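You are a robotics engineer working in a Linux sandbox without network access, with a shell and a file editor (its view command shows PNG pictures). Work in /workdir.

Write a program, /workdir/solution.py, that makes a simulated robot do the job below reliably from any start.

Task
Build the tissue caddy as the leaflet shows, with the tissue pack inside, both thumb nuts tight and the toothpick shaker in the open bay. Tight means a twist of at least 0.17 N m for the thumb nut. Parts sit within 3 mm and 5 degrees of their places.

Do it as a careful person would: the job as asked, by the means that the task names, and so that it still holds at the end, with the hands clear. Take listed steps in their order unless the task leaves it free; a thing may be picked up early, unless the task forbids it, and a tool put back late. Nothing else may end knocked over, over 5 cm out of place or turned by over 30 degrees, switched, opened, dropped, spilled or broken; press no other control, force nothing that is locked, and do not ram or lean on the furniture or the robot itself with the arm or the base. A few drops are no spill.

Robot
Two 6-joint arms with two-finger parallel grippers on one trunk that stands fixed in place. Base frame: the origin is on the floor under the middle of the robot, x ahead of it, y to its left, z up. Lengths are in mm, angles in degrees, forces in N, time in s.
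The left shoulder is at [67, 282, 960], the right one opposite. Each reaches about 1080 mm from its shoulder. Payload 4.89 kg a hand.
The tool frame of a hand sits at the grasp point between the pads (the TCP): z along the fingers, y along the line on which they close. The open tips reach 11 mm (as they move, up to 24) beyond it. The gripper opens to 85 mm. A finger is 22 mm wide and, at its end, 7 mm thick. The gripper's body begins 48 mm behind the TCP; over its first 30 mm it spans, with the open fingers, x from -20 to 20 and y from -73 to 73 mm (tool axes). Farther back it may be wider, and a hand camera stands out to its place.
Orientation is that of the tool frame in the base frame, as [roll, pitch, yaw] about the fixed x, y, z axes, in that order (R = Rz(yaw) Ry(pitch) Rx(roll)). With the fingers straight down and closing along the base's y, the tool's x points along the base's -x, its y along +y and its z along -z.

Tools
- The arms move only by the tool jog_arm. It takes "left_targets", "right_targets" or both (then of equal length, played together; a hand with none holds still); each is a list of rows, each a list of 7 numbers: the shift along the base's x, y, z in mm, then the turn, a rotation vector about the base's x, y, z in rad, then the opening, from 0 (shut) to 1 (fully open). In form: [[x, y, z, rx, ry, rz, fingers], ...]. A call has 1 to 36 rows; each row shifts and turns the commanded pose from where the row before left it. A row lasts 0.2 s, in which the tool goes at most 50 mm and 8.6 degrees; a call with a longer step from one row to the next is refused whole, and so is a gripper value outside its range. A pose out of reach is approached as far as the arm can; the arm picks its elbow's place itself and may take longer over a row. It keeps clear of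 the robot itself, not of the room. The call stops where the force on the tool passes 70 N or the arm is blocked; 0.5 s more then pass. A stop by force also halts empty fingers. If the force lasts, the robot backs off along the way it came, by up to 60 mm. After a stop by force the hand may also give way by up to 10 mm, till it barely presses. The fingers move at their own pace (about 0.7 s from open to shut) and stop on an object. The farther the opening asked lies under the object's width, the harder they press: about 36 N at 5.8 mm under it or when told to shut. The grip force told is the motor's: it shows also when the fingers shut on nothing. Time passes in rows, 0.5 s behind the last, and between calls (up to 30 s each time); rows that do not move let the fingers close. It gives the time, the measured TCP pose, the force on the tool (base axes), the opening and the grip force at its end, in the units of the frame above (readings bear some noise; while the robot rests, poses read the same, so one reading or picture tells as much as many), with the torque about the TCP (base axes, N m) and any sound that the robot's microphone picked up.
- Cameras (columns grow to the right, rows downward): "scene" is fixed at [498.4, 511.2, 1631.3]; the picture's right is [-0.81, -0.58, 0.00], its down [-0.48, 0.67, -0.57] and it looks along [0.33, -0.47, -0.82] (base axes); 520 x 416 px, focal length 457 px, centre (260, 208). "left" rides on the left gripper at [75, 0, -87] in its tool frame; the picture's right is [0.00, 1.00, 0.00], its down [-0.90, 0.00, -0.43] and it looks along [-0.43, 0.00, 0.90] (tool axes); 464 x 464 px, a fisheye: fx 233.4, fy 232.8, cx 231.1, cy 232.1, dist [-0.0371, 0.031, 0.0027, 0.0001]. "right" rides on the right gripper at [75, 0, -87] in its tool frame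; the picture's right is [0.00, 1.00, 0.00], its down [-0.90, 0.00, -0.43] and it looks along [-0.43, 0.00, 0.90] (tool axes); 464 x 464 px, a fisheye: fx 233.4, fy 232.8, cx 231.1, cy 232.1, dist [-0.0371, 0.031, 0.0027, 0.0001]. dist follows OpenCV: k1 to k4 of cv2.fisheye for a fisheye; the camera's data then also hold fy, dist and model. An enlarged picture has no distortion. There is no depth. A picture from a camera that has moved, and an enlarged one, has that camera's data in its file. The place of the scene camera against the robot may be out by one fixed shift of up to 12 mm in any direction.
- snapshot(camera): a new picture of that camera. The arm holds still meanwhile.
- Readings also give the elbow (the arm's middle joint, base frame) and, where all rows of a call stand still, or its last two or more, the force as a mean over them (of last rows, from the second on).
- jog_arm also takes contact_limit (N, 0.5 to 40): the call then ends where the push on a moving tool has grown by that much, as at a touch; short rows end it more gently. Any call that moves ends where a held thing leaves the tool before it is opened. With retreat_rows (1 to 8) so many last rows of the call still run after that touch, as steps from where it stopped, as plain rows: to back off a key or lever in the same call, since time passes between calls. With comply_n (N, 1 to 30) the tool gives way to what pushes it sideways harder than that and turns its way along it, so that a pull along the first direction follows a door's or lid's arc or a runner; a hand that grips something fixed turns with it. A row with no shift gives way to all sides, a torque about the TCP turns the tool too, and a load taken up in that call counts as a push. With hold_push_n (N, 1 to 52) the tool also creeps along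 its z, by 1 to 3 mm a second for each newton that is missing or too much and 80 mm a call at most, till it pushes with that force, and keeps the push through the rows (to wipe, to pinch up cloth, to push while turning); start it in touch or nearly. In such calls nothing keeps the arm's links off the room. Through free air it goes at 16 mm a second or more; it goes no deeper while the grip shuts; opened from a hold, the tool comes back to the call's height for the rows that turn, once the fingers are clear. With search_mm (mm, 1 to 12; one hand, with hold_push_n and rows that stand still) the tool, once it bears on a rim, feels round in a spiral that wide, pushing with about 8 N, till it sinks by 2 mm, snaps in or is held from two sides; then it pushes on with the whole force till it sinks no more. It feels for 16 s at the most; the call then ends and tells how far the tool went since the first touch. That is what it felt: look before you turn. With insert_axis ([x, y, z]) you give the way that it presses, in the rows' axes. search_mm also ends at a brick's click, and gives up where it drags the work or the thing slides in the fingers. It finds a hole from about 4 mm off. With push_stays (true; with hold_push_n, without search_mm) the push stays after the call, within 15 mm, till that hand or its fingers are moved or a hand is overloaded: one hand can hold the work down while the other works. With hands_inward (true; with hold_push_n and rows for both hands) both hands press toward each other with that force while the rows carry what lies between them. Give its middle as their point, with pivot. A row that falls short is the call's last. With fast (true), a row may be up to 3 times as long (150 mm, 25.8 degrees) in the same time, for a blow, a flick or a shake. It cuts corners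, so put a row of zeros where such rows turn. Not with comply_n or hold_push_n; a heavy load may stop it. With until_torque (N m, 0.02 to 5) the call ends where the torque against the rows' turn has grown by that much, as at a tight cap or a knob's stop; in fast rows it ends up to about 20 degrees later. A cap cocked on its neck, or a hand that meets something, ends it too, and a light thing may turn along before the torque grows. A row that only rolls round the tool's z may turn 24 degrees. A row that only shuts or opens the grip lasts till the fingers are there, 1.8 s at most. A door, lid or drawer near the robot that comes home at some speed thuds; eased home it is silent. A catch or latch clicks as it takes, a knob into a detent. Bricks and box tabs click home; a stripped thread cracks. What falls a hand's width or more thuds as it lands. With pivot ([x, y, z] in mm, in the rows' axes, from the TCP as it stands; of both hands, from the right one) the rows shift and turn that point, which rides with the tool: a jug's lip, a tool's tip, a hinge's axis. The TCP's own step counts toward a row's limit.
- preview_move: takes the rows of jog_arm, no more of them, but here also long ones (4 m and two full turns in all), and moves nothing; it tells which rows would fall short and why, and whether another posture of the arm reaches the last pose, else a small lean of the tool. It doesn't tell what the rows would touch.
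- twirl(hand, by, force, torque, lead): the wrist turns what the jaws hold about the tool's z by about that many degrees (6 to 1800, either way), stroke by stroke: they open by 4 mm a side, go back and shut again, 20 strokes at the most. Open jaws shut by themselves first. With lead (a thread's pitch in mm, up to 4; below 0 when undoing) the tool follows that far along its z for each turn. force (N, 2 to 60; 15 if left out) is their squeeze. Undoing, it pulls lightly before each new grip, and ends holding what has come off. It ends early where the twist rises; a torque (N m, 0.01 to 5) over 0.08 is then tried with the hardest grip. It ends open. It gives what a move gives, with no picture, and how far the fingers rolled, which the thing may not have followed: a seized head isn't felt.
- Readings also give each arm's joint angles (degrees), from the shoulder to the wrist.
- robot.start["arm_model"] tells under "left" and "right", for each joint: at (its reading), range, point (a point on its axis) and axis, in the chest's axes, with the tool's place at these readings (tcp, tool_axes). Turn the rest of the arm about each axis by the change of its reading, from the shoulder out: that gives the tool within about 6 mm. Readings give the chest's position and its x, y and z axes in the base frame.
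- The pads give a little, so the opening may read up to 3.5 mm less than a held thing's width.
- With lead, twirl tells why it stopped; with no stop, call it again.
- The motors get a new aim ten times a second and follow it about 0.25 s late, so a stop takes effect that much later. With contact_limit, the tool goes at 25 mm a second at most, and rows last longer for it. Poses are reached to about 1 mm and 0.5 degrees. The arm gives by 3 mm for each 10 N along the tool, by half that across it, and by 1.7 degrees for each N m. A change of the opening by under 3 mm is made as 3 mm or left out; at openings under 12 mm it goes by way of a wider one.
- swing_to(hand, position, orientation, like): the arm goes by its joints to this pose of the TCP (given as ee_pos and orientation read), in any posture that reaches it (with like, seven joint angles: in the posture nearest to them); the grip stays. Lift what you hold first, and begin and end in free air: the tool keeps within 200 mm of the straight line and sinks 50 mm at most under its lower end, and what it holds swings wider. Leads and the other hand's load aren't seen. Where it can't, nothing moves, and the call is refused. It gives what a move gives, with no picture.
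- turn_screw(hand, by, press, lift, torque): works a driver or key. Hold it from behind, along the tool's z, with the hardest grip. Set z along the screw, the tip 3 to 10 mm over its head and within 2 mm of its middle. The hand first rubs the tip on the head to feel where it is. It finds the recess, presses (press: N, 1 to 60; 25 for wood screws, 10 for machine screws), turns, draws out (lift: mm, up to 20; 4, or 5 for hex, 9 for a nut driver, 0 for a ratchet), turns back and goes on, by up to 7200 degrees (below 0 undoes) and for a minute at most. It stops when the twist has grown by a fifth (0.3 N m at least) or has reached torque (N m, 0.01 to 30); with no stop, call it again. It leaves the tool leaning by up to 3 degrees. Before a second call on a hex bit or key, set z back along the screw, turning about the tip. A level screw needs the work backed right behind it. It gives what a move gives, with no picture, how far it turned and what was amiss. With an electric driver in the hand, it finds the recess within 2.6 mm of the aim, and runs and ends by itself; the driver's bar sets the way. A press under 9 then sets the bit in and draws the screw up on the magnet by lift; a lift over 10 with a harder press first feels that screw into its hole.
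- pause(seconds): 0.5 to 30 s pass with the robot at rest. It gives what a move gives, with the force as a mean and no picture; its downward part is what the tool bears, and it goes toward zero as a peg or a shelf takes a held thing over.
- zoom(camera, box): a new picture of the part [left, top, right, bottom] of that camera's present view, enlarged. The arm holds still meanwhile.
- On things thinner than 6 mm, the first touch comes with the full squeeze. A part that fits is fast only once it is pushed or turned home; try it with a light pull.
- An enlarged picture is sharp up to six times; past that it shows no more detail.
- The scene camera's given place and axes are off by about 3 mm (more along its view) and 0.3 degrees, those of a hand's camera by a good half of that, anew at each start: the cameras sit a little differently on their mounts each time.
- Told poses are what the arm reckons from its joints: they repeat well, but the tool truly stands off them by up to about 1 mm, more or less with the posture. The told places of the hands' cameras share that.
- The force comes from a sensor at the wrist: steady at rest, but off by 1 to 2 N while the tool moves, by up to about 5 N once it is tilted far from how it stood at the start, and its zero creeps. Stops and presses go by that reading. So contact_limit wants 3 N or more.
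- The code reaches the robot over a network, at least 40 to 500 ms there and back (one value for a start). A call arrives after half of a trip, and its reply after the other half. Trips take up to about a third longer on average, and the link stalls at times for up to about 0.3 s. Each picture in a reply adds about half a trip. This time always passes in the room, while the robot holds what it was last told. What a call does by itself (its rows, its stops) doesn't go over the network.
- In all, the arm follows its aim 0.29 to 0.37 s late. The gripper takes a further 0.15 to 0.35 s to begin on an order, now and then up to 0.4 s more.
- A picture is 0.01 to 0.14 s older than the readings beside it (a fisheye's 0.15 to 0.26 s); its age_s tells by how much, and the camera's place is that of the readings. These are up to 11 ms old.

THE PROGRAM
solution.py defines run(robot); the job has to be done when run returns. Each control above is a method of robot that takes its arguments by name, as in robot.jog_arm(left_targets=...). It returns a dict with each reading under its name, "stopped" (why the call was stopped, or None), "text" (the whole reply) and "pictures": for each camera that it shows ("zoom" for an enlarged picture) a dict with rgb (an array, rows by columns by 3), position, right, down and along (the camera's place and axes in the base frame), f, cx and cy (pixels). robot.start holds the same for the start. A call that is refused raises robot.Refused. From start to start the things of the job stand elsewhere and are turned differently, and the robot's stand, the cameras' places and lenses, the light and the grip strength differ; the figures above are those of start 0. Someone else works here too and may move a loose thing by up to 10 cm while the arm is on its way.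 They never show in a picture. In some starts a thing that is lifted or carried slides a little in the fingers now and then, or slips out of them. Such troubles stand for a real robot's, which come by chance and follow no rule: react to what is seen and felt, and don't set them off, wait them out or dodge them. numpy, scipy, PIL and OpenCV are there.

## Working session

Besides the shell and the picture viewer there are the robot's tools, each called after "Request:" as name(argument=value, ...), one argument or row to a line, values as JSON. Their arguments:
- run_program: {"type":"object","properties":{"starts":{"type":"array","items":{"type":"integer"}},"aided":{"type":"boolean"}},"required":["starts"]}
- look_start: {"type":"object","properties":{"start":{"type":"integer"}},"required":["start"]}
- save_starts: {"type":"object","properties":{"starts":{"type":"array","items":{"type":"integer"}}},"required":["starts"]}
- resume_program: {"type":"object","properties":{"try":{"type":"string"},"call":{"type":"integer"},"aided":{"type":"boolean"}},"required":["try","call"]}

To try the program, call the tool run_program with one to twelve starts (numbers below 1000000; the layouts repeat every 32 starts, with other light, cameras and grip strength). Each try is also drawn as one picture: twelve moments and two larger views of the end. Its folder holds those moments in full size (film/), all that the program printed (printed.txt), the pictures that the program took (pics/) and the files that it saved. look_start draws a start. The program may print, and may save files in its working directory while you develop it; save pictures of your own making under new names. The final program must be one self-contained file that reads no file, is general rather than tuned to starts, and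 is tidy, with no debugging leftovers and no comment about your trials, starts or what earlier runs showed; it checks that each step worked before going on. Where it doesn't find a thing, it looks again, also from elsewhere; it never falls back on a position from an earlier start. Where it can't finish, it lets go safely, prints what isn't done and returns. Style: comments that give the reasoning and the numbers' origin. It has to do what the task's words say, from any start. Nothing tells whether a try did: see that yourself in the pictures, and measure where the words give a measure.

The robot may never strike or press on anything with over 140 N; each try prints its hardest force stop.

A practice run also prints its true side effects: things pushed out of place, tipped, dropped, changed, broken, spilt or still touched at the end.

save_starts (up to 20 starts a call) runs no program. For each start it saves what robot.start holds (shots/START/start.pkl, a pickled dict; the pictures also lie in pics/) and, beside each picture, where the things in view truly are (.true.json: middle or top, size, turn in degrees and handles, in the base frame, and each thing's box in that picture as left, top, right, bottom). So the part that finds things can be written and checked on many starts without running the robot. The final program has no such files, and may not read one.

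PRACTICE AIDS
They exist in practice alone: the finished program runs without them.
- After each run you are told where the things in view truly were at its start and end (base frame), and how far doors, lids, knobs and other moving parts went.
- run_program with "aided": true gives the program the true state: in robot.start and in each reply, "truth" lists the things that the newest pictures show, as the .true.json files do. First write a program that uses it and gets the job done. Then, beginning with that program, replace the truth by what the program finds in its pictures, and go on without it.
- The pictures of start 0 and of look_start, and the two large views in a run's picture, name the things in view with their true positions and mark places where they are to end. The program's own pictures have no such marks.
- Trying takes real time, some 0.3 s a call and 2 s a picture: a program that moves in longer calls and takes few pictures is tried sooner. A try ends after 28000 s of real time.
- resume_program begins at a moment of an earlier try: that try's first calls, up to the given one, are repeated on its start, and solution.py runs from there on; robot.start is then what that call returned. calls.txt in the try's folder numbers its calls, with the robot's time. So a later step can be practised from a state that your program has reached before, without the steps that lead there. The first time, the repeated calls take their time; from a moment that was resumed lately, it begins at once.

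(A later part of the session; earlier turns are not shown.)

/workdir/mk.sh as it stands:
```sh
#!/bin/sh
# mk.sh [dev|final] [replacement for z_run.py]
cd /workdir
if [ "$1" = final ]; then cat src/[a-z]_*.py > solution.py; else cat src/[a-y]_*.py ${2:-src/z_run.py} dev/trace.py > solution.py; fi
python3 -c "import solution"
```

```bash
cd /workdir; cat src/g_build.py src/z_run.py
```

```text
# --------------------------------------------------------------------------------------------
# The leaflet's steps
# --------------------------------------------------------------------------------------------

# Where a part that misses its way in is tried next: one clearance along the tool's x and y.
NEAR_MISSES = ((1.3, 0), (0, 0.8), (0, -0.8), (-1.3, 0))
NUT_RUN = 5.0  # a nut that the thread has just taken stands this high over the lid


class Builder(Handler):
    """Puts the caddy together."""

    def pick(self, thing, seats, leans=LEANS):
        """Lifts a thing in a grasp that suits one of the seats, unless a hand holds it already."""
        def goals():
            return [[self.frame.pose @ shift(z=thing.short_of) @ seat] for seat in seats]

        def choose(ignored=None, start=None):
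            return self.choose_grasp(thing, usual_grasps(thing, leans), goals(), thing.release, ignored, start)

        for attempt in range(4):
            if thing.carrier in self.arms:
                return thing.carrier
            if thing in self.panels and thing.fallen:
                held = self.hand_over(thing, goals())
            else:
                self.stand_up(thing)
                held = self.grip(thing, choose)
            if held:
                arm, (goal,) = held
                thing.seat = min(seats, key=lambda seat: np.abs(self.frame.pose @ seat - goal)[:3, :3].sum())
                self.lift(arm)
                continue
            # The frame is too far off, something stands in the hand's way, or the thing needs a handier place.
            # A panel stands safest in its rack, so for a panel the frame is tried first.
            if thing.carrier is self.rack and not attempt or not any(
                    arm.reaches(shift(z=70) @ goal @ grasp.pose)
                    for arm in self.arms for (goal,) in goals() for grasp in usual_grasps(thing, leans)):
                self.bring_frame()
                continue
            for other in self.small_things(thing):
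                if choice := choose(other):
                    _, grasp, (goal,) = choice
                    hands = [(gripper(thing.opening), pose @ grasp.pose) for pose in (thing.pose, goal)]
                    self.set_aside(other, keep_clear=hands)
                    break
            else:
                self.set_aside(thing, suits=lambda pose: choose(start=pose))
        raise Trouble(f"no grasp of the {thing.name} suits its place")

    def watch(self, arm, thing):
        """A pose from which the other hand's camera sees a held thing and the frame from the side."""
        watcher, target, options = self.other(arm), thing.pose[:3, 3], []
        for azimuth in watcher.side * np.arange(47.5, 174, 12.5):  # on its own side, away from the other arm
            # From farther off it sees less sharply, but keeps clear of a hand that leans its way.
            for elevation, span in ((32, 320), (45, 320), (56, 320), (32, 400), (45, 400), (32, 480)):
                pose = view_pose(target - Z * 15, azimuth, elevation, span)
                if watcher.reaches(pose) and clearance(gripper(85), pose, [arm.solid()] + self.solids(), 50) > 40:
                    # The holder's camera looks along the thing, so this one should look across.
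                    askew = abs(abs(wrap(2 * (azimuth - yaw_and_lean(arm.pose)[0]))) / 2 - 70)
                    cost = 100 * self.hidden_share(thing, pose, arm.solid()) + askew + elevation / 3 + span
                    # A view that has led to a miss would lead to it again.
                    cost += 40 * sum(distance(pose, used) < 100 for used in thing.watched_from)
                    options.append((cost + distance(watcher.pose, pose) / 30, pose))
        if not options:
            raise Trouble(f"the {thing.name} can't be watched")
        thing.watched_from += (min(options, key=lambda option: option[0])[1],)
        return thing.watched_from[-1]

    def measure(self, arm, thing):
        """Fits a held thing and the frame under it to a picture from each hand.

        Seen together in one picture, their relative pose is free of the arms' own errors."""
        near = carry(self.frame.pose, self.frame.shape.skin)
        near = np.r_[thing.points(), near[np.linalg.norm(near[:, :2] - thing.middle[:2], axis=1) < 125]]
        side = self.view(self.other(arm), self.watch(arm, thing), near)
        pictures, others = [self.photograph(arm, near), side], self.solids(thing, self.frame)
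        self.park(self.other(arm))
        pads, slid = arm.pose @ shift(z=14), [shift(z=-slide) @ thing.pose for slide in np.linspace(0, SLIDE, 4)]
        part = best_fit(thing.shape, slid, thing.play, pictures, self.solids(thing), (14, 6, 3), pads)
        frame = Fit(self.frame.shape, self.frame.pose, (10, 10, 0.7, 0.1, 0.1, 5))
        apart = (1.5, 1.5, 1.5, 0.1, 0.1, 0.1)  # the two arms disagree by about this much
        fit_outlines([frame, part], pictures, others, (16, 8, 4, 2), shaky=[side], shake=apart)
        if frame.share < 0.5 or part.share < 0.4:
            raise Trouble(f"the {thing.name} can't be made out over the frame")
        self.frame.seen_at(frame.pose)
        thing.put_at(self.frame.pose @ inv(frame.pose) @ part.pose, arm)

    def over_seat(self, thing, height, offset=(0, 0)):
        """The hand's pose that holds a thing so high over its seat."""
        return self.frame.pose @ thing.seat @ shift(z=height) @ inv(thing.local) @ shift(*offset)

    def feel_in(self, arm, thing, height):
        """Lines a thing up at a height over its seat and lowers it; gives how far it stops short."""
        way, offset, lacks = height - thing.short_of, (0, 0), []
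        for _ in range(len(NEAR_MISSES) + 1):
            arm.expect(arm.move(self.over_seat(thing, height, offset), speed=15, rest=2))
            arm.settle(self.over_seat(thing, height, offset), thing.limits, thing.local[:3, 3])
            # It meets the studs' tips after 8 mm and the posts' tops after 25. A touch there has to
            # be gentle, or it would swing in the pads.
            lack = way - self.lower(arm, 32, pace=1.2)
            if way - lack > 30.5:
                lack -= self.lower(arm, lack + (0 if thing.short_of else 7))
            lacks.append(lack)
            if lack < 14 or 2 < abs(lack - lacks[0]) < 12:  # it is in, or has shifted in the pads
                break
            offset, thing.misses = NEAR_MISSES[thing.misses % len(NEAR_MISSES)], thing.misses + 1
        return lack

    def put_in(self, arm, thing):
        """Measures a held thing over its seat, lowers it and lets go once it is down."""
        height = STUD_TIP + 8 - thing.seat[2, 3]
        hover = self.over_seat(thing, height + SLIDE - 4)  # it clears the studs however far it has slid
        if thing is self.lid:  # right over the frame, it would hide the frame from the camera
            across = unit((thing.middle - arm.pose[:3, 3]) @ arm.pose[:3, 1] * hover[:3, 1])
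            hover = shift(*(70 * across)) @ hover
        self.park(self.other(arm))
        self.travel(arm, arm.drawn_in(hover), rest=2)
        self.measure(arm, thing)
        if not arm.reaches(self.over_seat(thing, height), 1):
            self.put_away(arm, thing)
            raise Trouble(f"the seat of the {thing.name} is out of reach")
        if abs(self.feel_in(arm, thing, height)) > 5:
            raise Trouble(f"the {thing.name} doesn't go home")
        # Had somebody moved the frame meanwhile, the thing would now stand beside its seat.
        before = self.frame.pose
        if thing is not self.lid and not (self.look_at(self.frame, arm, None, ON_LEVEL, (8, 4, 2))
                                          and distance(before, self.frame.pose) < 4):
            raise Trouble("the frame has moved")
        self.frame.put_at(before)
        self.release(arm, thing, thing.release, self.frame)
        thing.put_at(self.frame.pose @ thing.seat, self.frame)
        if thing.short_of:
            self.press_home(arm, thing)
        arm.expect(arm.move(arm.drawn_in(shift(z=70) @ arm.pose), rest=2))
        if not self.look_at(thing, arm, thing.top, ON_LEVEL, (8, 4, 2)):
            raise Trouble(f"the {thing.name} isn't seen in its place")

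    def press_home(self, arm, panel):
        """Presses on a panel with the shut fingertips; where they come to rest tells its height."""
        arm.set_opening(0)
        above = over_table(gripper(0), arm.pose) - FLOOR - PANEL_HEIGHT
        above -= self.lower(arm, above + 7, limit=6)
        arm.expect(arm.move(shift(z=20) @ arm.pose, speed=15))
        arm.set_opening(panel.opening)
        if abs(above) > 4:
            raise Trouble(f"the {panel.name} isn't down")

    def sits(self, thing, seats):
        """Whether a thing was last seen in one of its seats."""
        if thing.carrier in self.arms:
            return False
        for seat in seats:
            error = inv(self.frame.pose @ seat) @ thing.pose
            off = carry(error, thing.shape.middle) - thing.shape.middle
            turned = angle_between(error[:3, 2], Z) if thing.round else np.linalg.norm(steps_of(error)[3:])
            if np.linalg.norm(off[:2]) < thing.slack and abs(off[2]) < thing.slack and turned < 5:
                thing.put_at(self.frame.pose @ seat, self.frame)
                return True
        return False

    def fit(self, thing, seats):
        if not self.sits(thing, seats):
            self.put_in(self.pick(thing, seats), thing)
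        if not self.sits(thing, seats):
            raise Trouble(f"the {thing.name} doesn't sit in its place")
        if thing is self.lid:  # from now on it is seen as a part of the frame
            self.frame.shape, self.lid.local, self.lid.carrier = CLOSED_FRAME, None, None

    def start_nut(self, arm, nut):
        """Sets a nut on its stud and turns it till the thread has taken it."""
        # A right-hand thread wants a clockwise turn, so the wrist begins near its other end.
        hover = self.over_seat(nut, 28)
        yaw = yaw_and_lean(hover)[0] + arm.posture(hover)[1] + 140
        self.park(self.other(arm))
        seat = self.frame.pose @ nut.seat
        guesses = [shift(i, j) @ seat for i in (-4, 0, 4) for j in (-4, 0, 4)]
        for back in (3, 8):  # right over the stud, the nut would hide the most of it from the camera
            self.travel(arm, hand_pose(hover[:3, 3], yaw) @ shift(x=-back), rest=2)
            pictures = [self.photograph(arm, carry(seat, STUD.corners), 20)]
            stud = best_fit(STUD, guesses, (5, 5, 0.1, 0.01, 0.01, 0.01), pictures, [(NUT, nut.pose)], (14, 6, 2))
            if stud.share >= 0.5 and stud.count >= 12:
                break
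        else:
            raise Trouble("the stud can't be made out")
        self.frame.put_at(shift(*(stud.pose - seat)[:2, 3]) @ self.frame.pose)
        goal = hand_pose((stud.pose + arm.pose - nut.pose)[:3, 3] + Z * 20, yaw)
        arm.expect(arm.move(goal, rest=2))
        arm.settle(goal, nut.limits, nut.local[:3, 3])
        free, held = arm.force[2], nut.local
        self.lower(arm, 17, limit=3, pace=2)
        # From here on it must not be lifted unless it proves loose: the caddy would come along.
        nut.put_at(self.frame.pose @ shift(z=NUT_RUN) @ nut.seat, self.frame)
        arm.expect(arm.jog([np.radians([0, 0, 0, 0, 0, -8])] * 34, hold_push_n=3))
        # On the thread, a short pull meets the weight of the caddy's corner, which is 4 N.
        arm.expect(arm.jog([np.r_[0, 0, 1.2, 0, 0, 0]] * 4 + [np.zeros(6)] * 4))
        if free - arm.force[2] < 1.8:
            nut.carrier, nut.local = arm, held
            raise Trouble("the thread doesn't take the thumb nut")
        arm.expect(arm.jog([np.r_[0, 0, -3.6, 0, 0, 0], np.zeros(6)]))
        self.release(arm, nut, nut.opening, self.frame)

    def tighten(self, nut):
        """Runs a nut down its thread, 1 mm a turn, and twists it well past the task's 0.17 N m."""
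        seat = self.frame.pose @ nut.seat
        arm = min(self.arms, key=lambda arm: (arm.posture(hand_pose(nut.middle))[0] < 8, distance(arm.pose, seat)))
        self.park(self.other(arm))
        arm.opening, yaw = nut.opening, arm.posture(hand_pose(nut.middle))[2]
        self.travel(arm, hand_pose(nut.middle + Z * 45, yaw), rest=2)
        left = np.clip(nut.pose[2, 3] - seat[2, 3], 0, NUT_RUN)
        if not (self.look_at(nut, arm, None, ON_LEVEL) and self.near_seat(nut)):
            raise Trouble("the thumb nut isn't seen on its stud")
        axis, twist = nut.pose[:2, 3], 0.23
        for calls in range(1, 8):
            # The pads cover the nut's whole rim, and stay 3 mm clear of the lid as it comes down.
            arm.set_opening(nut.release)
            arm.expect(arm.move(hand_pose((*axis, seat[2, 3] + max(left + 2.5, 3.5) + tip_reach(nut.width)), yaw),
                                speed=8, rest=1))
            reply = self.link.call("twirl", hand=arm.name, by=1500, lead=1.0, torque=twist)
            arm.opening, why, yaw = arm.width, reply["stopped"] or "", yaw_and_lean(arm.pose)[0]
            left = max(0, left - reply["fingers rolled"] / 360)
            nut.put_at(shift(z=left) @ seat, self.frame)
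            slipped_at = re.search(r"about ([\d.]+) N m", why)
            if "torque asked for" in why or slipped_at and float(slipped_at[1]) >= min(twist, 0.21):
                return self.release(arm, nut, nut.release, self.frame)
            if "nothing" in why:
                raise Trouble("the thumb nut came off its stud")
            # Three calls cover the thread's length. A weak grip slips on the tight nut, perhaps
            # unnoticed, so from then on the nut only has to stand just over the task's twist.
            if slipped_at or calls >= 3:
                twist = 0.18
        raise Trouble("the thumb nut doesn't get tight")

    def fit_nut(self, nut, stud):
        seats = any_way(shift(*stud, LID_TOP))
        if nut.carrier in self.arms or not self.near_seat(nut):
            self.start_nut(self.pick(nut, seats, leans=(0,)), nut)
        self.tighten(nut)

    def get_clear(self, arm):
        """Lets go of all but a thing that is safely held, and raises the hand."""
        for thing in self.carried(arm):
            if thing is self.frame or not arm.holds():
                thing.put_at(thing.pose)
        if not self.carried(arm) and arm.opening < arm.width - 1:
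            arm.set_opening(arm.width + 9)
        if arm.pose[2, 3] < TABLE + 190:
            arm.expect(arm.move(arm.drawn_in(shift(z=TABLE + 190 - arm.pose[2, 3]) @ arm.pose), speed=12))

    def empty_hand(self, arm):
        for thing in self.carried(arm):
            self.put_away(arm, thing)

    def recover(self, start_afresh):
        """After a mishap: gets the hands clear, and looks for whatever may be out of place."""
        for arm in self.arms:
            self.get_clear(arm)
        for thing in self.things():
            if thing.local is not None and thing.carrier not in self.arms and thing in {self.frame, *self.doubted}:
                self.find_again(thing)
        for arm in self.arms:
            if start_afresh or any(thing.seat is None for thing in self.carried(arm)):
                self.empty_hand(arm)

    def persist(self, step, *arguments):
        """Does a step, and tries again after any mishap."""
        self.doubted.clear()
        for attempt in range(7):
            try:
                if attempt:
                    self.recover(start_afresh=attempt % 3 == 0)
                return step(*arguments)
            except (Trouble, ValueError, cv2.error) as trouble:  # the last two come from pictures of nothing
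                reason = trouble
        raise Trouble(reason)

    def steps(self):
        """The job as (what it gets done, function, arguments), in the leaflet's order."""
        yield "finding the parts", self.survey
        yield "checking the cameras", self.calibrate
        yield "finding the panels", self.read_rack
        yield "bringing the frame within reach", self.bring_frame
        yield "measuring the frame", self.calibrate  # again, in the postures that the work will take
        for kind in ("cross", "pack", "long", "short"):
            if kind == "pack":
                yield "the tissue pack", self.fit, self.pack, either_way(PACK_SEAT)
            for panel, seat in zip([p for p in self.panels if p.name.startswith(kind)], PANEL_SEATS.get(kind, ())):
                yield f"the {kind} panels", self.fit, panel, either_way(seat)
        yield "the lid", self.fit, self.lid, either_way(LID_SEAT)
        for nut, stud in zip(self.nuts, STUDS):
            yield "the thumb nuts", self.fit_nut, nut, stud
        yield "the shaker", self.fit, self.shaker, any_way(SHAKER_SEAT)

    def finish(self):
        """Leaves the hands empty and clear, whether the job is done or not."""
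        for arm in self.arms:
            for step in (self.get_clear, self.empty_hand, self.park):
                try:
                    step(arm)
                except Trouble as trouble:
                    print(f"Not done: clearing the {arm.name} hand, because {trouble}.")


def run(robot):
    """Does the steps in their order, and stops at the first that can't be done."""
    builder = Builder(robot)
    for name, step, *arguments in builder.steps():
        try:
            builder.persist(step, *arguments)
        except Exception as trouble:  # whatever it was, the hands still have to let go safely
            print(f"Not done: {name} and all that follows it in the leaflet, because {trouble}.")
            break
    builder.finish()
```

```bash
cd /workdir; cat dev/many.sh; ps aux | grep -c sim.py; ls -lt tmp | head; cat dev/z_drop2.py; cat dev/sum2.sh; cat /tmp/bash_jobs.1000/b088c2f1afd6/stdout
```

```text
#!/bin/sh
# many.sh mode first last tag
cd /workdir
python3 dev/sim.py $1 "range($2,$3,2)" > tmp/sim_$4_0.txt 2>&1 &
python3 dev/sim.py $1 "range($2+1,$3,2)" > tmp/sim_$4_1.txt 2>&1
wait
cat tmp/sim_$4_?.txt > tmp/sim_$4.txt; rm tmp/sim_$4_?.txt
echo "$(grep -c ' ok ' tmp/sim_$4.txt) ok of $(wc -l < tmp/sim_$4.txt)"; grep "FAIL\|REACH\|NO VIEWS" tmp/sim_$4.txt | cut -c1-300
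3
total 113932
-rw-r--r-- 1 agent agent      3079 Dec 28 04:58 sim_n_1.txt
-rw-r--r-- 1 agent agent      3307 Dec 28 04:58 sim_n_0.txt
-rw-r--r-- 1 agent agent      1274 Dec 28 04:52 sim_p.txt
-rw-r--r-- 1 agent agent      6939 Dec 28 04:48 e.py
-rw-r--r-- 1 agent agent   1298410 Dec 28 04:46 a.png
-rw-r--r-- 1 agent agent      5255 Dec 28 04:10 slips.txt
-rw-r--r-- 1 agent agent    108518 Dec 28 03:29 final_v12.py
drwxr-xr-x 2 agent agent      4096 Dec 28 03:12 src_v12
-rw-r--r-- 1 agent agent      7511 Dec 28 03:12 sim_n1.txt
def run(robot):
    b = Builder(robot)
    rng=np.random.default_rng(int(robot.start['left_ee_pos'][0]*10)+1)
    b.tighten=lambda nut: None
    pa=b.pick
    def pick(thing,seats,*a,**k):
        arm=pa(thing,seats,*a,**k)
        if LEFT.get(thing): LEFT[thing]-=1; DROPS[thing.name]=[rng.uniform(.15,1)]
        return arm
    b.pick=pick
    LEFT={b.lid:2,b.nuts[0]:2,b.nuts[1]:2,b.shaker:1}
    for name, step, *arguments in b.steps():
        try:
            b.persist(step, *arguments)
        except Trouble as trouble:
            print(f"Not done: {name}, because {trouble}."); DROPS.clear()
            if 'nut' not in name: break
            for arm in b.arms: b.get_clear(arm); b.empty_hand(arm)
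    b.finish()
#!/bin/sh
for d in /workdir/runs/$1_start*; do echo "== $(basename $d) $(grep END $d/trace.txt)"; grep "INJECTED\|trying again\|Not done\|Error\|!! truth\|   found (\|\] stand_up\|\] set_aside\|\] drag" $d/trace.txt | grep -v "was stopped: the held" | awk '/INJECTED/{on=1;n=0} on' | awk '/find_again frame/{next} /^   found/{next} /INJECTED/{n=0} /!! truth/{if(n++>0)next} /stand_up/{next} {print}' | uniq | cut -c1-${2:-110} | head -${3:-24}; done
        raise Trouble("the frame can't be brought within reach")$
$
$
        self.slide_frame(thing)$
        self.find_again(thing)$
        return True$
$
32 ok of 32
```

```bash
cd /workdir; cat src/d_arm.py; cat dev/sim.py
```

```text
# --------------------------------------------------------------------------------------------
# An arm with its gripper and camera
# --------------------------------------------------------------------------------------------

class Arm:
    """Moves one hand along straight lines, and knows what it can reach."""

    ROW_SHIFT, ROW_TURN, ROWS = 48.0, 8.4, 36  # just inside what jog_arm takes
    WRIST_RANGE = 168.0  # the last joint ends at 175 degrees

    def __init__(self, link, name):
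        self.link, self.name = link, name
        self.side = 1 if name == "left" else -1
        self.opening, self.grasp = self.width, None
        self.mount, self.white = np.eye(4), None
        self.least_y = -np.inf  # of the forearm's end, once it is known where the wall is
        # The arm's lengths, from its model: the shoulder, elbow and first wrist axes are parallel.
        model = link.state["arm_model"][name]
        points, across = np.array(model["point"]), np.array(model["axis"][1])
        flat = points - np.outer(points @ across, across)
        self.base = points[0] + link.state["chest position"]
        self.offset = (points[6] - points[0]) @ across
        self.span = np.linalg.norm(flat[3] - flat[1]) + np.linalg.norm(flat[4] - flat[3])
        self.wrist = np.linalg.norm(np.cross(flat[6] - flat[4], model["axis"][6]))
        self.hand = (np.array(model["tcp"]) - points[5]) @ np.array(model["tool_axes"])[:, 2]

    @property
    def pose(self):
        pose = shift(*self.link.state[self.name + "_ee_pos"])
        angles = self.link.state[self.name + "_orientation"]
        pose[:3, :3] = Rotation.from_euler("xyz", angles, degrees=True).as_matrix()
        return pose

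    @property
    def width(self):
        return self.link.state[self.name + "_gripper_width"]

    @property
    def force(self):
        return np.array(self.link.state[self.name + "_contact_force"])

    def wrist_place(self, pose):
        """For a tool pose: the first wrist joint from the base, the wrist's link and the arm's bearing."""
        centre = pose[:3, 3] - self.hand * pose[:3, 2] - self.base
        radius = max(math.hypot(*centre[:2]), abs(self.offset) + 1)
        bearing = math.degrees(math.atan2(centre[1], centre[0]) - math.asin(self.offset / radius))
        across = heading(bearing + 90)
        link = unit(np.cross(pose[:3, 2], across))
        return centre - self.wrist * link - self.offset * across, link, bearing

    def posture(self, pose):
        """For a tool pose: the reach to spare, the last joint's angle and the arm's bearing."""
        joint, link, bearing = self.wrist_place(pose)
        roll = math.degrees(math.atan2(link @ pose[:3, 1], -link @ pose[:3, 0]))
        return self.span - np.linalg.norm(joint), roll, bearing

    def reaches(self, pose, spare=8.0):
        reach, roll, _ = self.posture(pose)
        _, y, z = self.base + self.wrist_place(pose)[0]
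        # The wrist's housing is 55 mm in radius, and has to pass over things 95 mm high.
        return reach >= spare and abs(roll) <= self.WRIST_RANGE and z > TABLE + 150 and y > self.least_y - 1

    def upright_reach(self, height):
        """How far from its base's axis the hand gets with the fingers straight down."""
        return 900 + self.posture(hand_pose((self.base[0] + 900, self.base[1], height)))[0]

    def outward(self, point):
        return unit((np.asarray(point) - self.base) * [1, 1, 0])

    def drawn_in(self, pose, spare=8.0):
        """The pose, drawn toward the shoulder and away from the wall as far as it takes to be in reach."""
        for _ in range(8):
            lack = max(0, spare - self.posture(pose)[0])
            beyond = max(0, self.least_y - self.base[1] - self.wrist_place(pose)[0][1])
            if lack + beyond < 0.2:
                break
            pose = shift(*(beyond * Y - lack * self.outward(pose[:3, 3]))) @ pose
        return pose

    def between(self, start, end, speed, turn_speed, eased=True):
        """Poses for the rows of a straight move that turns the way the wrist allows."""
        ends = []
        for pose in (start, end):
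            yaw, lean = yaw_and_lean(pose)
            _, roll, bearing = self.posture(pose)
            ends.append(np.r_[pose[:3, 3], bearing - roll + wrap(yaw - bearing + roll), lean])
        change = ends[1] - ends[0]
        count = max(1, math.ceil(np.linalg.norm(change[:3]) / speed),
                    math.ceil((abs(change[3]) + np.linalg.norm(change[4:])) / turn_speed))
        shares = np.arange(1, count + 1) / count
        if eased and count > 2:  # half-length first and last rows keep a held thing from being jerked
            shares = np.r_[(np.arange(count) + 0.5) / count, 1]
        rows = [ends[0] + change * share for share in shares]
        return [self.drawn_in(hand_pose(row[:3], row[3], row[4:]), 2.0) for row in rows]

    def move(self, *goals, speed=42.0, rest=0, **options):
        """Goes through the goals in straight lines, at speed mm a row; gives why it stopped."""
        poses = [self.pose]
        for k, goal in enumerate(goals):
            poses += poses[-1:] * (k > 0)  # the arm lags, and would cut the corner without a halt
            poses += self.between(poses[-1], goal, speed, self.ROW_TURN * 0.95)
        return self.follow(poses, rest, **options)

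    def glide(self, goals, speed=10.0):
        """Goes slowly through goals that lie along one smooth way."""
        poses = [self.pose]
        for goal in goals:
            poses += self.between(poses[-1], goal, speed, speed / 3, eased=False)
        return self.follow(poses, 1)

    def follow(self, poses, rest, **options):
        rows = []
        for before, after in zip(poses, poses[1:]):
            step = np.r_[after[:3, 3] - before[:3, 3], steps_of(after @ inv(before))[3:]]
            parts = math.ceil(max(np.linalg.norm(step[:3]) / self.ROW_SHIFT,
                                  np.linalg.norm(step[3:]) / self.ROW_TURN, 1))
            rows += [np.r_[step[:3], np.radians(step[3:])] / parts] * parts
        return self.jog(rows + [np.zeros(6)] * rest, **options)

    def jog(self, rows, **options):
        rows = [[*map(float, row), min(1.0, max(0.0, self.opening / 85))] for row in rows]
        for first in range(0, len(rows), self.ROWS):
            reply = self.link.call("jog_arm", **{self.name + "_targets": rows[first:first + self.ROWS]}, **options)
            if reply["stopped"]:
                return reply["stopped"]
        return None

    def settle(self, goal, limits, tip):
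        """Brings a point of the tool to where the goal has it, closer than a plain move does.

        The arm takes no step under 1 mm or 0.5 degrees along any of the tool's axes, so a small
        error can't be corrected directly. A short trip out and back leaves a new small error on
        that axis alone, and such trips are made till all six are within their limits."""
        trips = np.zeros(6)
        for _ in range(16):
            error = steps_of(shift(*-tip) @ inv(goal) @ self.pose @ shift(*tip))
            wrong = np.abs(error) > limits
            if not wrong.any():
                return
            trips += wrong
            out = wrong * np.array([4.0, 4.0, -4.0, 2.5, 2.5, 2.5])
            back = -out - wrong * error / np.maximum(trips, 1) ** 0.7  # averages the scatter out
            axes = self.pose[:3, :3]
            rows = [np.r_[axes @ step[:3], axes @ np.radians(step[3:])] for step in (out, 0 * out, back)]
            self.expect(self.jog(rows + [np.zeros(6)]))

    def expect(self, stopped):
        if stopped:
            raise Trouble(f"the {self.name} arm was stopped: {stopped}")

    def holds(self):
        # The pads give, so the opening may read up to 3.5 mm under the thing's width. The pack bulges.
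        return max(self.grasp.width - 4.5, 1.5) < self.width < 1.05 * self.grasp.width + 2

    def solid(self):
        return gripper(self.width), self.pose

    def set_opening(self, opening):
        self.opening = opening
        self.jog([np.zeros(6)] * 2)
        return self.width

    def photograph(self, points, others=(), margin=8):
        """An enlarged picture from the hand's camera that takes in the points."""
        local = carry(inv(self.pose @ CAMERA_ON_HAND), points)
        lens = self.link.state["lenses"][self.name]
        angles = np.arctan2(np.linalg.norm(local[:, :2], axis=1), local[:, 2])
        pixels = unit(local[:, :2]) * angles[:, None] * lens["f"] + [lens["cx"], lens["cy"]]
        # Beyond 0.8 rad from the axis an undistorted picture is stretched too much to be of use.
        low, high = (np.clip(edge, 45, 419) for edge in (pixels.min(0) - margin, pixels.max(0) + margin))
        half = max(55.0, *(high - low) / 2)  # finer pixels would only show the shapes' own errors
        middle = np.clip((low + high) / 2, 45 + half, 419 - half)
        box = [int(round(value)) for value in (*(middle - half), *(middle + half))]
        data = self.link.call("zoom", camera=self.name, box=box)["pictures"]["zoom"]
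        hand = (gripper(self.width, camera=False), self.pose)
        if self.white is None:
            self.white = table_white(data)
        return Picture(data, self.white, self.mount, [hand, *others])


def view_pose(target, azimuth, elevation, span):
    """The tool pose that puts the camera span mm from a target, on the given side and steepness.

    The target lies 15 degrees off the tool's z, where the fingers don't hide it."""
    eye = target + span * (math.cos(math.radians(elevation)) * heading(azimuth)
                           + math.sin(math.radians(elevation)) * Z)
    pose = hand_pose((0, 0, 0), azimuth + 180, heading(azimuth + 90) * (75 - elevation))
    return shift(*(eye - carry(pose, CAMERA_ON_HAND[:3, 3]))) @ pose


class Link:
    """The robot, with its latest readings."""

    def __init__(self, robot):
        self.robot, self.state = robot, dict(robot.start)
        self.state["lenses"] = robot.start["pictures"]

    def call(self, name, **arguments):
        try:
            reply = getattr(self.robot, name)(**arguments)
        except self.robot.Refused as refusal:
            raise Trouble(f"{name} was refused: {refusal}") from refusal
        self.state.update(reply)
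        return reply


"""Kinematic dry run of the planner: no vision, no physics. sim.py FIRST LAST [mode]"""
import os; os.environ['OMP_NUM_THREADS']=os.environ['OPENBLAS_NUM_THREADS']='1'
import glob,pickle,time,sys,signal,traceback
for f in sorted(glob.glob(os.environ.get('SRC','/workdir/src')+'/[a-y]_*.py')): exec(compile(open(f).read(),f,'exec'))
np.set_printoptions(precision=1,suppress=True,linewidth=200); cv2.setNumThreads(1)
LAY=pickle.load(open('/workdir/tmp/layouts.pkl','rb'))
class Stop(BaseException): pass
class Robot:
    class Refused(Exception): pass
    def __init__(s,start): s.start=start
    def jog_arm(s,**k):
        out={'stopped':None}
        for arm in s.b.arms:
            rows=k.get(arm.name+'_targets')
            if not rows: continue
            P=arm.pose
            for r in rows:
                P=shift(*(P[:3,3]+r[:3]))@turn(np.degrees(r[3:6]))@shift(*-P[:3,3])@P
            reach,roll,_=arm.posture(P)
            if reach<-2 or abs(roll)>175: s.b.notes.append(f'REACH {arm.name} {reach:.0f} {roll:.0f} {P[:3,3]} in {[f.name for f in traceback.extract_stack()[-8:-4]]}')
            out[arm.name+'_ee_pos']=P[:3,3]; out[arm.name+'_orientation']=Rotation.from_matrix(P[:3,:3]).as_euler('xyz',degrees=True)
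            out[arm.name+'_gripper_width']=rows[-1][6]*85+(7 if arm.grasp and abs(rows[-1][6]*85+7-arm.grasp.width)<.01 else 0)
        s.b.calls+=1
        return out
    def twirl(s,**k): return {'stopped':'torque asked for','fingers rolled':2000}
Arm.holds=lambda s:True
Arm.settle=lambda s,*a:None
class Sim(Builder):
    def __init__(s,seed,mode):
        s.rng=g=np.random.default_rng(seed); o=LAY[seed%32]; r=Robot(o['start']); r.b=s; super().__init__(r)
        s.notes,s.calls,s.mode=[],0,mode; s.edge,s.ends=o['edge'],o['ends']; s.arms[1].least_y=s.ends[0]-20; s.rack.shape=RACK
        nuts=list(s.nuts)
        for n,T in o['things']:
            if n.endswith(' panel'): t=new_panel(n.split()[0]); s.panels.append(t); t.put_at(T,s.rack)
            else: t=nuts.pop(0) if n=='thumb nut' else next(t for t in s.things() if t.name==n); t.put_at(T)
        s.lid.put_at(s.lid.pose,None)
        for t in (s.frame,s.pack,s.shaker,*s.nuts): t.put_at(shift(*g.normal(0,1.5,2))@t.pose)
        if 'r' in mode:   # new layout
            for t in (s.shaker,*s.nuts): t.local=None
            s.move(s.frame,0,70,20,25); s.move(s.pack,0,70,180,25)
            for t in (s.shaker,*s.nuts):
                t.put_at(place(800,0,TABLE,g.uniform(0,360)))
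                for _ in range(999):
                    t.put_at(place(g.uniform(s.edge+20,1025),g.uniform(-320,290),TABLE,g.uniform(0,360)))
                    if s.fine(t,25): break
        s.shoves=set(g.choice(16,g.integers(1,3),replace=False)) if 'm' in mode else set(); s.grips=0
        s.drop={int(g.integers(0,14))} if 'd' in mode else set()
    def fine(s,t,gap):
        p=t.points(); others=s.solids(t,*s.carried(t))
        near=min(np.linalg.norm(t.middle[:2]-a.base[:2]) for a in s.arms)
        return p[:,0].min()>s.edge+3 and near<1025 and p[:,1].min()>s.ends[0]+60 and p[:,1].max()<s.ends[1]-30 and clearance(t.shape,t.pose,others)>gap
    def move(s,t,lo,hi,yaw,gap):
        P=t.pose
        for _ in range(200):
            t.put_at(shift(*s.rng.uniform(lo,hi)*heading(s.rng.uniform(0,360)))@shift(*P[:3,3])@turn(Z*s.rng.uniform(-yaw,yaw))@shift(*-P[:3,3])@P)
            if s.fine(t,gap): return True
        t.put_at(P)
    def photograph(s,*a,**k): return None
    def look_at(s,*a,**k): return True
    def grip(s,thing,choose):
        s.grips+=1
        if s.grips-1 in s.shoves and choose():
            t=thing if thing.carrier is None and thing is not s.lid and thing not in s.panels else s.frame
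            if s.move(t,50,100,8,12): s.notes.append(f'moved {t.name} to {level_place(t.pose)}'); raise Trouble('moved')
        return super().grip(thing,choose)
    def find_again(s,t):
        s.look_around(t.middle,110+t.shape.size/2)
        if t.carrier is None:
            if (t.round or t is s.pack) and not s.close_views(t): s.notes.append('NO VIEWS '+t.name)
            t.put_at(shift(*s.rng.normal(0,2 if t is s.frame else .7,2))@t.pose)
    def measure(s,arm,t):
        if s.grips-1 in s.drop and t is not s.lid:
            s.drop.clear(); a,b_=t.origin[:2,3],t.middle[:2]
            for _ in range(300):
                rest,_y=(R:=t.rests(0))[s.rng.integers(t in s.panels,len(R))]
                t.put_at(place(*(a+(b_-a)*s.rng.uniform(0,1)+s.rng.normal(0,40,2)),0,s.rng.uniform(0,360))@rest)
                if s.fine(t,4): break
            else: t.put_at(laid(t.shape,t.pose,t.up,s.free_spots(t)[0]))
            s.notes.append(f'dropped {t.name} at {t.middle} up {t.up}'); s.doubted.add(t); raise Trouble('moved')
        s.view(s.other(arm),s.watch(arm,t),None); s.park(s.other(arm))
    def feel_in(s,arm,t,h):
        if os.environ.get('DEPTH') and t in (s.lid,s.shaker): s.notes.append(f'{t.name} z{carry(arm.grasp.pose,Z*tip_reach(t.width))[2]:.0f} lean {angle_between(arm.grasp.pose[:3,2],-Z):.0f} room {s.room_for_hand(s.frame.pose@t.seat@arm.grasp.pose,t.release,t):.1f}')
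        arm.move(s.over_seat(t,h)); arm.move(s.over_seat(t,t.short_of)); return 0
    def press_home(s,*a): pass
    def start_nut(s,arm,nut):
        if 'n' in s.mode and not hasattr(nut,'was'):
            nut.was=1
            for _ in range(3000):
                rest,_y=(R:=nut.rests(0))[s.rng.integers(len(R))]
                nut.put_at(place(*(s.frame.middle[:2]+s.rng.normal(0,110,2)),0,s.rng.uniform(0,360))@rest)
                if s.fine(nut,float(os.environ.get('GAP',1))) and not s.fine(nut,25) and nut.middle[0]>s.edge+15 and not any(sh.gap(p,nut.middle)<0 for sh,p in s.solids(nut)): break
            s.notes.append(f'dropped nut at {carry(inv(s.frame.pose),nut.middle)} gap {clearance(NUT,nut.pose,s.solids(nut)):.0f} rest {angle_between(nut.up,Z):.0f}'); s.doubted.add(nut); raise Trouble('moved')
        hover=s.over_seat(nut,28); yaw=yaw_and_lean(hover)[0]+arm.posture(hover)[1]+140
        s.park(s.other(arm)); s.travel(arm,hand_pose(hover[:3,3],yaw)); arm.move(hand_pose(hover[:3,3]-Z*23,yaw))
        s.release(arm,nut,nut.opening,s.frame); nut.put_at(s.frame.pose@shift(z=NUT_RUN)@nut.seat,s.frame)
    def drag(s,t): r=super().drag(t); s.notes.append(f'drag {t.name} {r}'); return r
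    def make_room(s,t): P=s.frame.pose; r=super().make_room(t); s.notes.append(f'room {t.name} {r} {level_place(s.frame.pose)-level_place(P)}'); return r
    def set_aside(s,t,*a,**k): s.notes.append('aside '+t.name); return super().set_aside(t,*a,**k)
    def persist(s,step,*a):
        def st(*a):
            try: return step(*a)
            except Trouble as e:
                if str(e)!='moved':
                    s.notes.append('TROUBLE '+str(e))
                    if sum(n=='TROUBLE '+str(e) for n in s.notes)>=s.patience: raise Stop(str(e))
                raise
        return super().persist(st,*a)
    patience=int(os.environ.get('PAT',1))
    def go(s):
        for name,step,*a in s.steps():
            if step not in (s.survey,s.calibrate,s.read_rack): s.persist(step,*a)
        s.finish()
def alarm(*a): raise Stop('timeout')
signal.signal(signal.SIGALRM,alarm)
def trial(seed,mode):
    s=Sim(seed,mode); t0=time.process_time(); signal.alarm(int(os.environ.get('LIMIT',150)))
    try: s.go(); end='ok'
    except (Stop,Trouble) as e: end='FAIL '+str(e)
    except Exception: end='FAIL '+traceback.format_exc()[-600:]
    signal.alarm(0); s.end=end; s.cpu=time.process_time()-t0
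    return s
if __name__=='__main__' and len(sys.argv)>1:
    mode=sys.argv[1]
    for seed in eval(sys.argv[2]):
        s=trial(seed,mode)
        print(mode,seed,seed%32,s.end,f'{s.cpu:.0f}s',s.calls,'|','; '.join(s.notes),flush=True)
```

```bash
cd /workdir; cat tmp/sim_n_?.txt | cut -c1-330
```

```text
n 0 0 ok 17s 314 | dropped nut at [ 17.1 -67.1   7.5] gap 2 rest 180; aside thumb nut; aside thumb nut; dropped nut at [110.7 -81.3   7.5] gap 16 rest 180; aside thumb nut
n 2 2 ok 14s 236 | dropped nut at [-22.1 -87.5   9.8] gap 18 rest 44; aside thumb nut; dropped nut at [-22.6 -78.6   7.5] gap 13 rest 0
n 4 4 FAIL there is no place to slide the frame to 16s 240 | aside shaker; dropped nut at [ 81.4 -74.5   9.8] gap 8 rest 44; aside thumb nut; aside thumb nut; dropped nut at [ 10.7 -67.7   9.8] gap 4 rest 44; aside thumb nut; drag thumb nut False; TROUBLE there is no place to slide the frame to
n 6 6 ok 18s 271 | aside tissue pack; dropped nut at [-145.   -46.5    7.5] gap 14 rest 0; aside thumb nut; dropped nut at [-21.9 -84.    9.8] gap 16 rest 44; aside thumb nut
n 8 8 ok 14s 300 | aside shaker; dropped nut at [ 5.4 67.1  7.5] gap 2 rest 180; aside thumb nut; dropped nut at [-107.8   97.     9.8] gap 15 rest 44; aside thumb nut
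n 10 10 ok 13s 269 | dropped nut at [-203.5   34.5   11.5] gap 6 rest 84; aside thumb nut; dropped nut at [ -36.1 -167.     9.8] gap 9 rest 44; aside thumb nut
n 12 12 ok 22s 293 | aside thumb nut; aside thumb nut; dropped nut at [-2.2 81.7  9.8] gap 18 rest 44; aside thumb nut; dropped nut at [ 6.9 73.4 11.5] gap 6 rest 84; aside thumb nut
n 14 14 ok 20s 271 | aside shaker; dropped nut at [-95.3  69.    7.5] gap 4 rest 0; aside thumb nut; drag thumb nut False; room thumb nut True [-27.1  -1.2  16. ]; dropped nut at [45.5 78.8 11.5] gap 13 rest 84; aside thumb nut
n 16 16 ok 15s 313 | aside tissue pack; aside shaker; dropped nut at [ 99.8 180.6   7.5] gap 15 rest 180; dropped nut at [  6.5 -71.7   7.5] gap 6 rest 180; aside thumb nut
n 18 18 ok 21s 296 | aside thumb nut; dropped nut at [-130.   -14.6   11.5] gap 2 rest 84; aside thumb nut; drag thumb nut False; room thumb nut True [-41.5 -29.7   8. ]; aside thumb nut; dropped nut at [-34.1  76.4  11.5] gap 13 rest 84; aside thumb nut
n 20 20 ok 34s 326 | aside thumb nut; dropped nut at [245.   96.8   7.5] gap 14 rest 180; aside thumb nut; aside thumb nut; dropped nut at [ 16.5 -73.4  11.5] gap 6 rest 84; aside thumb nut; aside shaker
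n 22 22 ok 18s 297 | aside thumb nut; dropped nut at [-72.9 -79.9   9.8] gap 13 rest 44; aside thumb nut; dropped nut at [102.5  67.6   7.5] gap 2 rest 180; aside thumb nut
n 24 24 ok 12s 217 | aside shaker; dropped nut at [80.7 78.3  7.5] gap 13 rest 0; dropped nut at [137.4  54.8   7.5] gap 7 rest 0
n 26 26 ok 20s 283 | aside thumb nut; aside thumb nut; dropped nut at [  -9.  -135.5    9.8] gap 4 rest 44; dropped nut at [92.8 87.3  9.8] gap 21 rest 44; aside thumb nut
n 28 28 ok 40s 274 | aside shaker; aside thumb nut; aside thumb nut; aside thumb nut; dropped nut at [-44.8 -82.2   7.5] gap 17 rest 0; dropped nut at [181.6  14.4   7.5] gap 9 rest 0
n 30 30 ok 26s 297 | aside shaker; aside thumb nut; dropped nut at [28.3 75.7  7.5] gap 10 rest 180; aside thumb nut; aside thumb nut; dropped nut at [119.6  77.3   7.5] gap 12 rest 0
n 32 0 ok 15s 251 | dropped nut at [ 50.3 -73.7   7.5] gap 8 rest 0; aside thumb nut; dropped nut at [-123.8  164.    11.5] gap 15 rest 84; aside thumb nut
n 34 2 ok 16s 268 | dropped nut at [ -66.3 -116.5    9.8] gap 19 rest 44; aside thumb nut; dropped nut at [ 38.  -84.2   9.8] gap 16 rest 44; aside thumb nut
n 1 1 ok 21s 298 | aside shaker; dropped nut at [ 55.5 -71.5   9.8] gap 5 rest 44; aside thumb nut; aside thumb nut; dropped nut at [28.8 87.7 11.5] gap 25 rest 84; aside thumb nut
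n 3 3 ok 25s 265 | aside thumb nut; dropped nut at [36.7 73.   7.5] gap 8 rest 0; aside thumb nut; dropped nut at [278.4 157.2  11.5] gap 7 rest 84; aside thumb nut
n 5 5 ok 17s 279 | dropped nut at [-88.   68.5   9.8] gap 2 rest 44; aside thumb nut; drag thumb nut False; room thumb nut True [-32.1  69.2 -16. ]; aside thumb nut; dropped nut at [148.3 -11.1  11.5] gap 16 rest 84; aside thumb nut
n 7 7 ok 14s 267 | aside shaker; dropped nut at [-31.1  83.3   7.5] gap 18 rest 180; aside thumb nut; dropped nut at [187.  135.7   7.5] gap 18 rest 0
n 9 9 ok 16s 253 | dropped nut at [ 94.6 140.5   7.5] gap 20 rest 0; dropped nut at [ 22.4 127.4   7.5] gap 20 rest 180; aside thumb nut
n 11 11 ok 21s 266 | aside thumb nut; dropped nut at [51.  68.8  7.5] gap 3 rest 0; aside thumb nut; dropped nut at [-107.9   84.1    9.8] gap 19 rest 44; aside thumb nut
n 13 13 ok 22s 264 | dropped nut at [-85.  -71.    7.5] gap 6 rest 180; aside thumb nut; dropped nut at [-80.6 -90.3   7.5] gap 25 rest 0; aside thumb nut
n 15 15 ok 29s 313 | aside thumb nut; aside thumb nut; dropped nut at [30.7 83.5  7.5] gap 18 rest 180; aside thumb nut; aside thumb nut; dropped nut at [-139.2  -66.6    7.5] gap 9 rest 0; aside thumb nut
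n 17 17 ok 20s 317 | dropped nut at [141.1 -43.9   7.5] gap 11 rest 180; aside thumb nut; drag thumb nut False; room thumb nut True [-11.2  -9.3  40. ]; aside thumb nut; aside thumb nut; dropped nut at [-60.7  78.7  11.5] gap 11 rest 84; aside thumb nut
n 19 19 ok 16s 314 | aside shaker; aside thumb nut; dropped nut at [  63.4 -106.1    7.5] gap 12 rest 180; aside thumb nut; dropped nut at [  94.3 -198.7   11.5] gap 9 rest 84; aside thumb nut
n 21 21 ok 33s 301 | aside thumb nut; dropped nut at [ 173.4 -197.4    7.5] gap 7 rest 180; aside thumb nut; aside thumb nut; dropped nut at [-79.4 -82.8   7.5] gap 17 rest 0; aside thumb nut
n 23 23 ok 24s 327 | aside shaker; dropped nut at [142.9  19.6   7.5] gap 12 rest 180; aside thumb nut; aside shaker; aside thumb nut; dropped nut at [-86.5 -69.8  11.5] gap 4 rest 84; aside thumb nut
n 25 25 ok 23s 284 | dropped nut at [-16.9 -83.7   9.8] gap 15 rest 44; aside thumb nut; aside thumb nut; dropped nut at [ 47.2 -71.6  11.5] gap 8 rest 84; aside thumb nut
n 27 27 ok 28s 282 | aside thumb nut; dropped nut at [121.1 -86.7   7.5] gap 21 rest 180; aside thumb nut; dropped nut at [-133.2   45.1    7.5] gap 3 rest 0; aside thumb nut
n 29 29 ok 17s 250 | dropped nut at [  52.7 -269.7    7.5] gap 19 rest 0; aside thumb nut; dropped nut at [-118.7  -73.6   11.5] gap 8 rest 84; aside thumb nut
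n 31 31 ok 18s 271 | dropped nut at [-22.7  84.6   7.5] gap 5 rest 0; aside thumb nut; aside shaker; dropped nut at [130.3 -76.   11.5] gap 14 rest 84; aside thumb nut
n 33 1 ok 19s 264 | aside shaker; dropped nut at [105.4  81.3   7.5] gap 16 rest 0; aside thumb nut; dropped nut at [-9.7 85.1  9.8] gap 16 rest 44; aside thumb nut
```

```bash
cd /workdir; sleep 60; cat /tmp/bash_jobs.1000/b088c2f1afd6/stdout | tail -3; LIMIT=300 sh dev/many.sh m 0 32 m
```

```text
 aside thumb nut; drag thumb nut False; room thumb nut True [-41.5 -29.7   8. ]
 aside thumb nut; drag thumb nut False; room thumb nut True [-32.1  69.2 -16. ]
 aside thumb nut; drag thumb nut False; room thumb nut True [-11.2  -9.3  40. ]
32 ok of 32
```

```bash
cd /workdir; grep -c " ok " tmp/sim_n.txt; grep FAIL tmp/sim_n.txt | cut -c1-300; LIMIT=300 sh dev/many.sh d 0 32 d; ./mk.sh dev dev/z_drop2.py
```

```text
39
n 4 4 FAIL there is no place to slide the frame to 16s 240 | aside shaker; dropped nut at [ 81.4 -74.5   9.8] gap 8 rest 44; aside thumb nut; aside thumb nut; dropped nut at [ 10.7 -67.7   9.8] gap 4 rest 44; aside thumb nut; drag thumb nut False; TROUBLE there is no place to slide the frame to
32 ok of 32
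```

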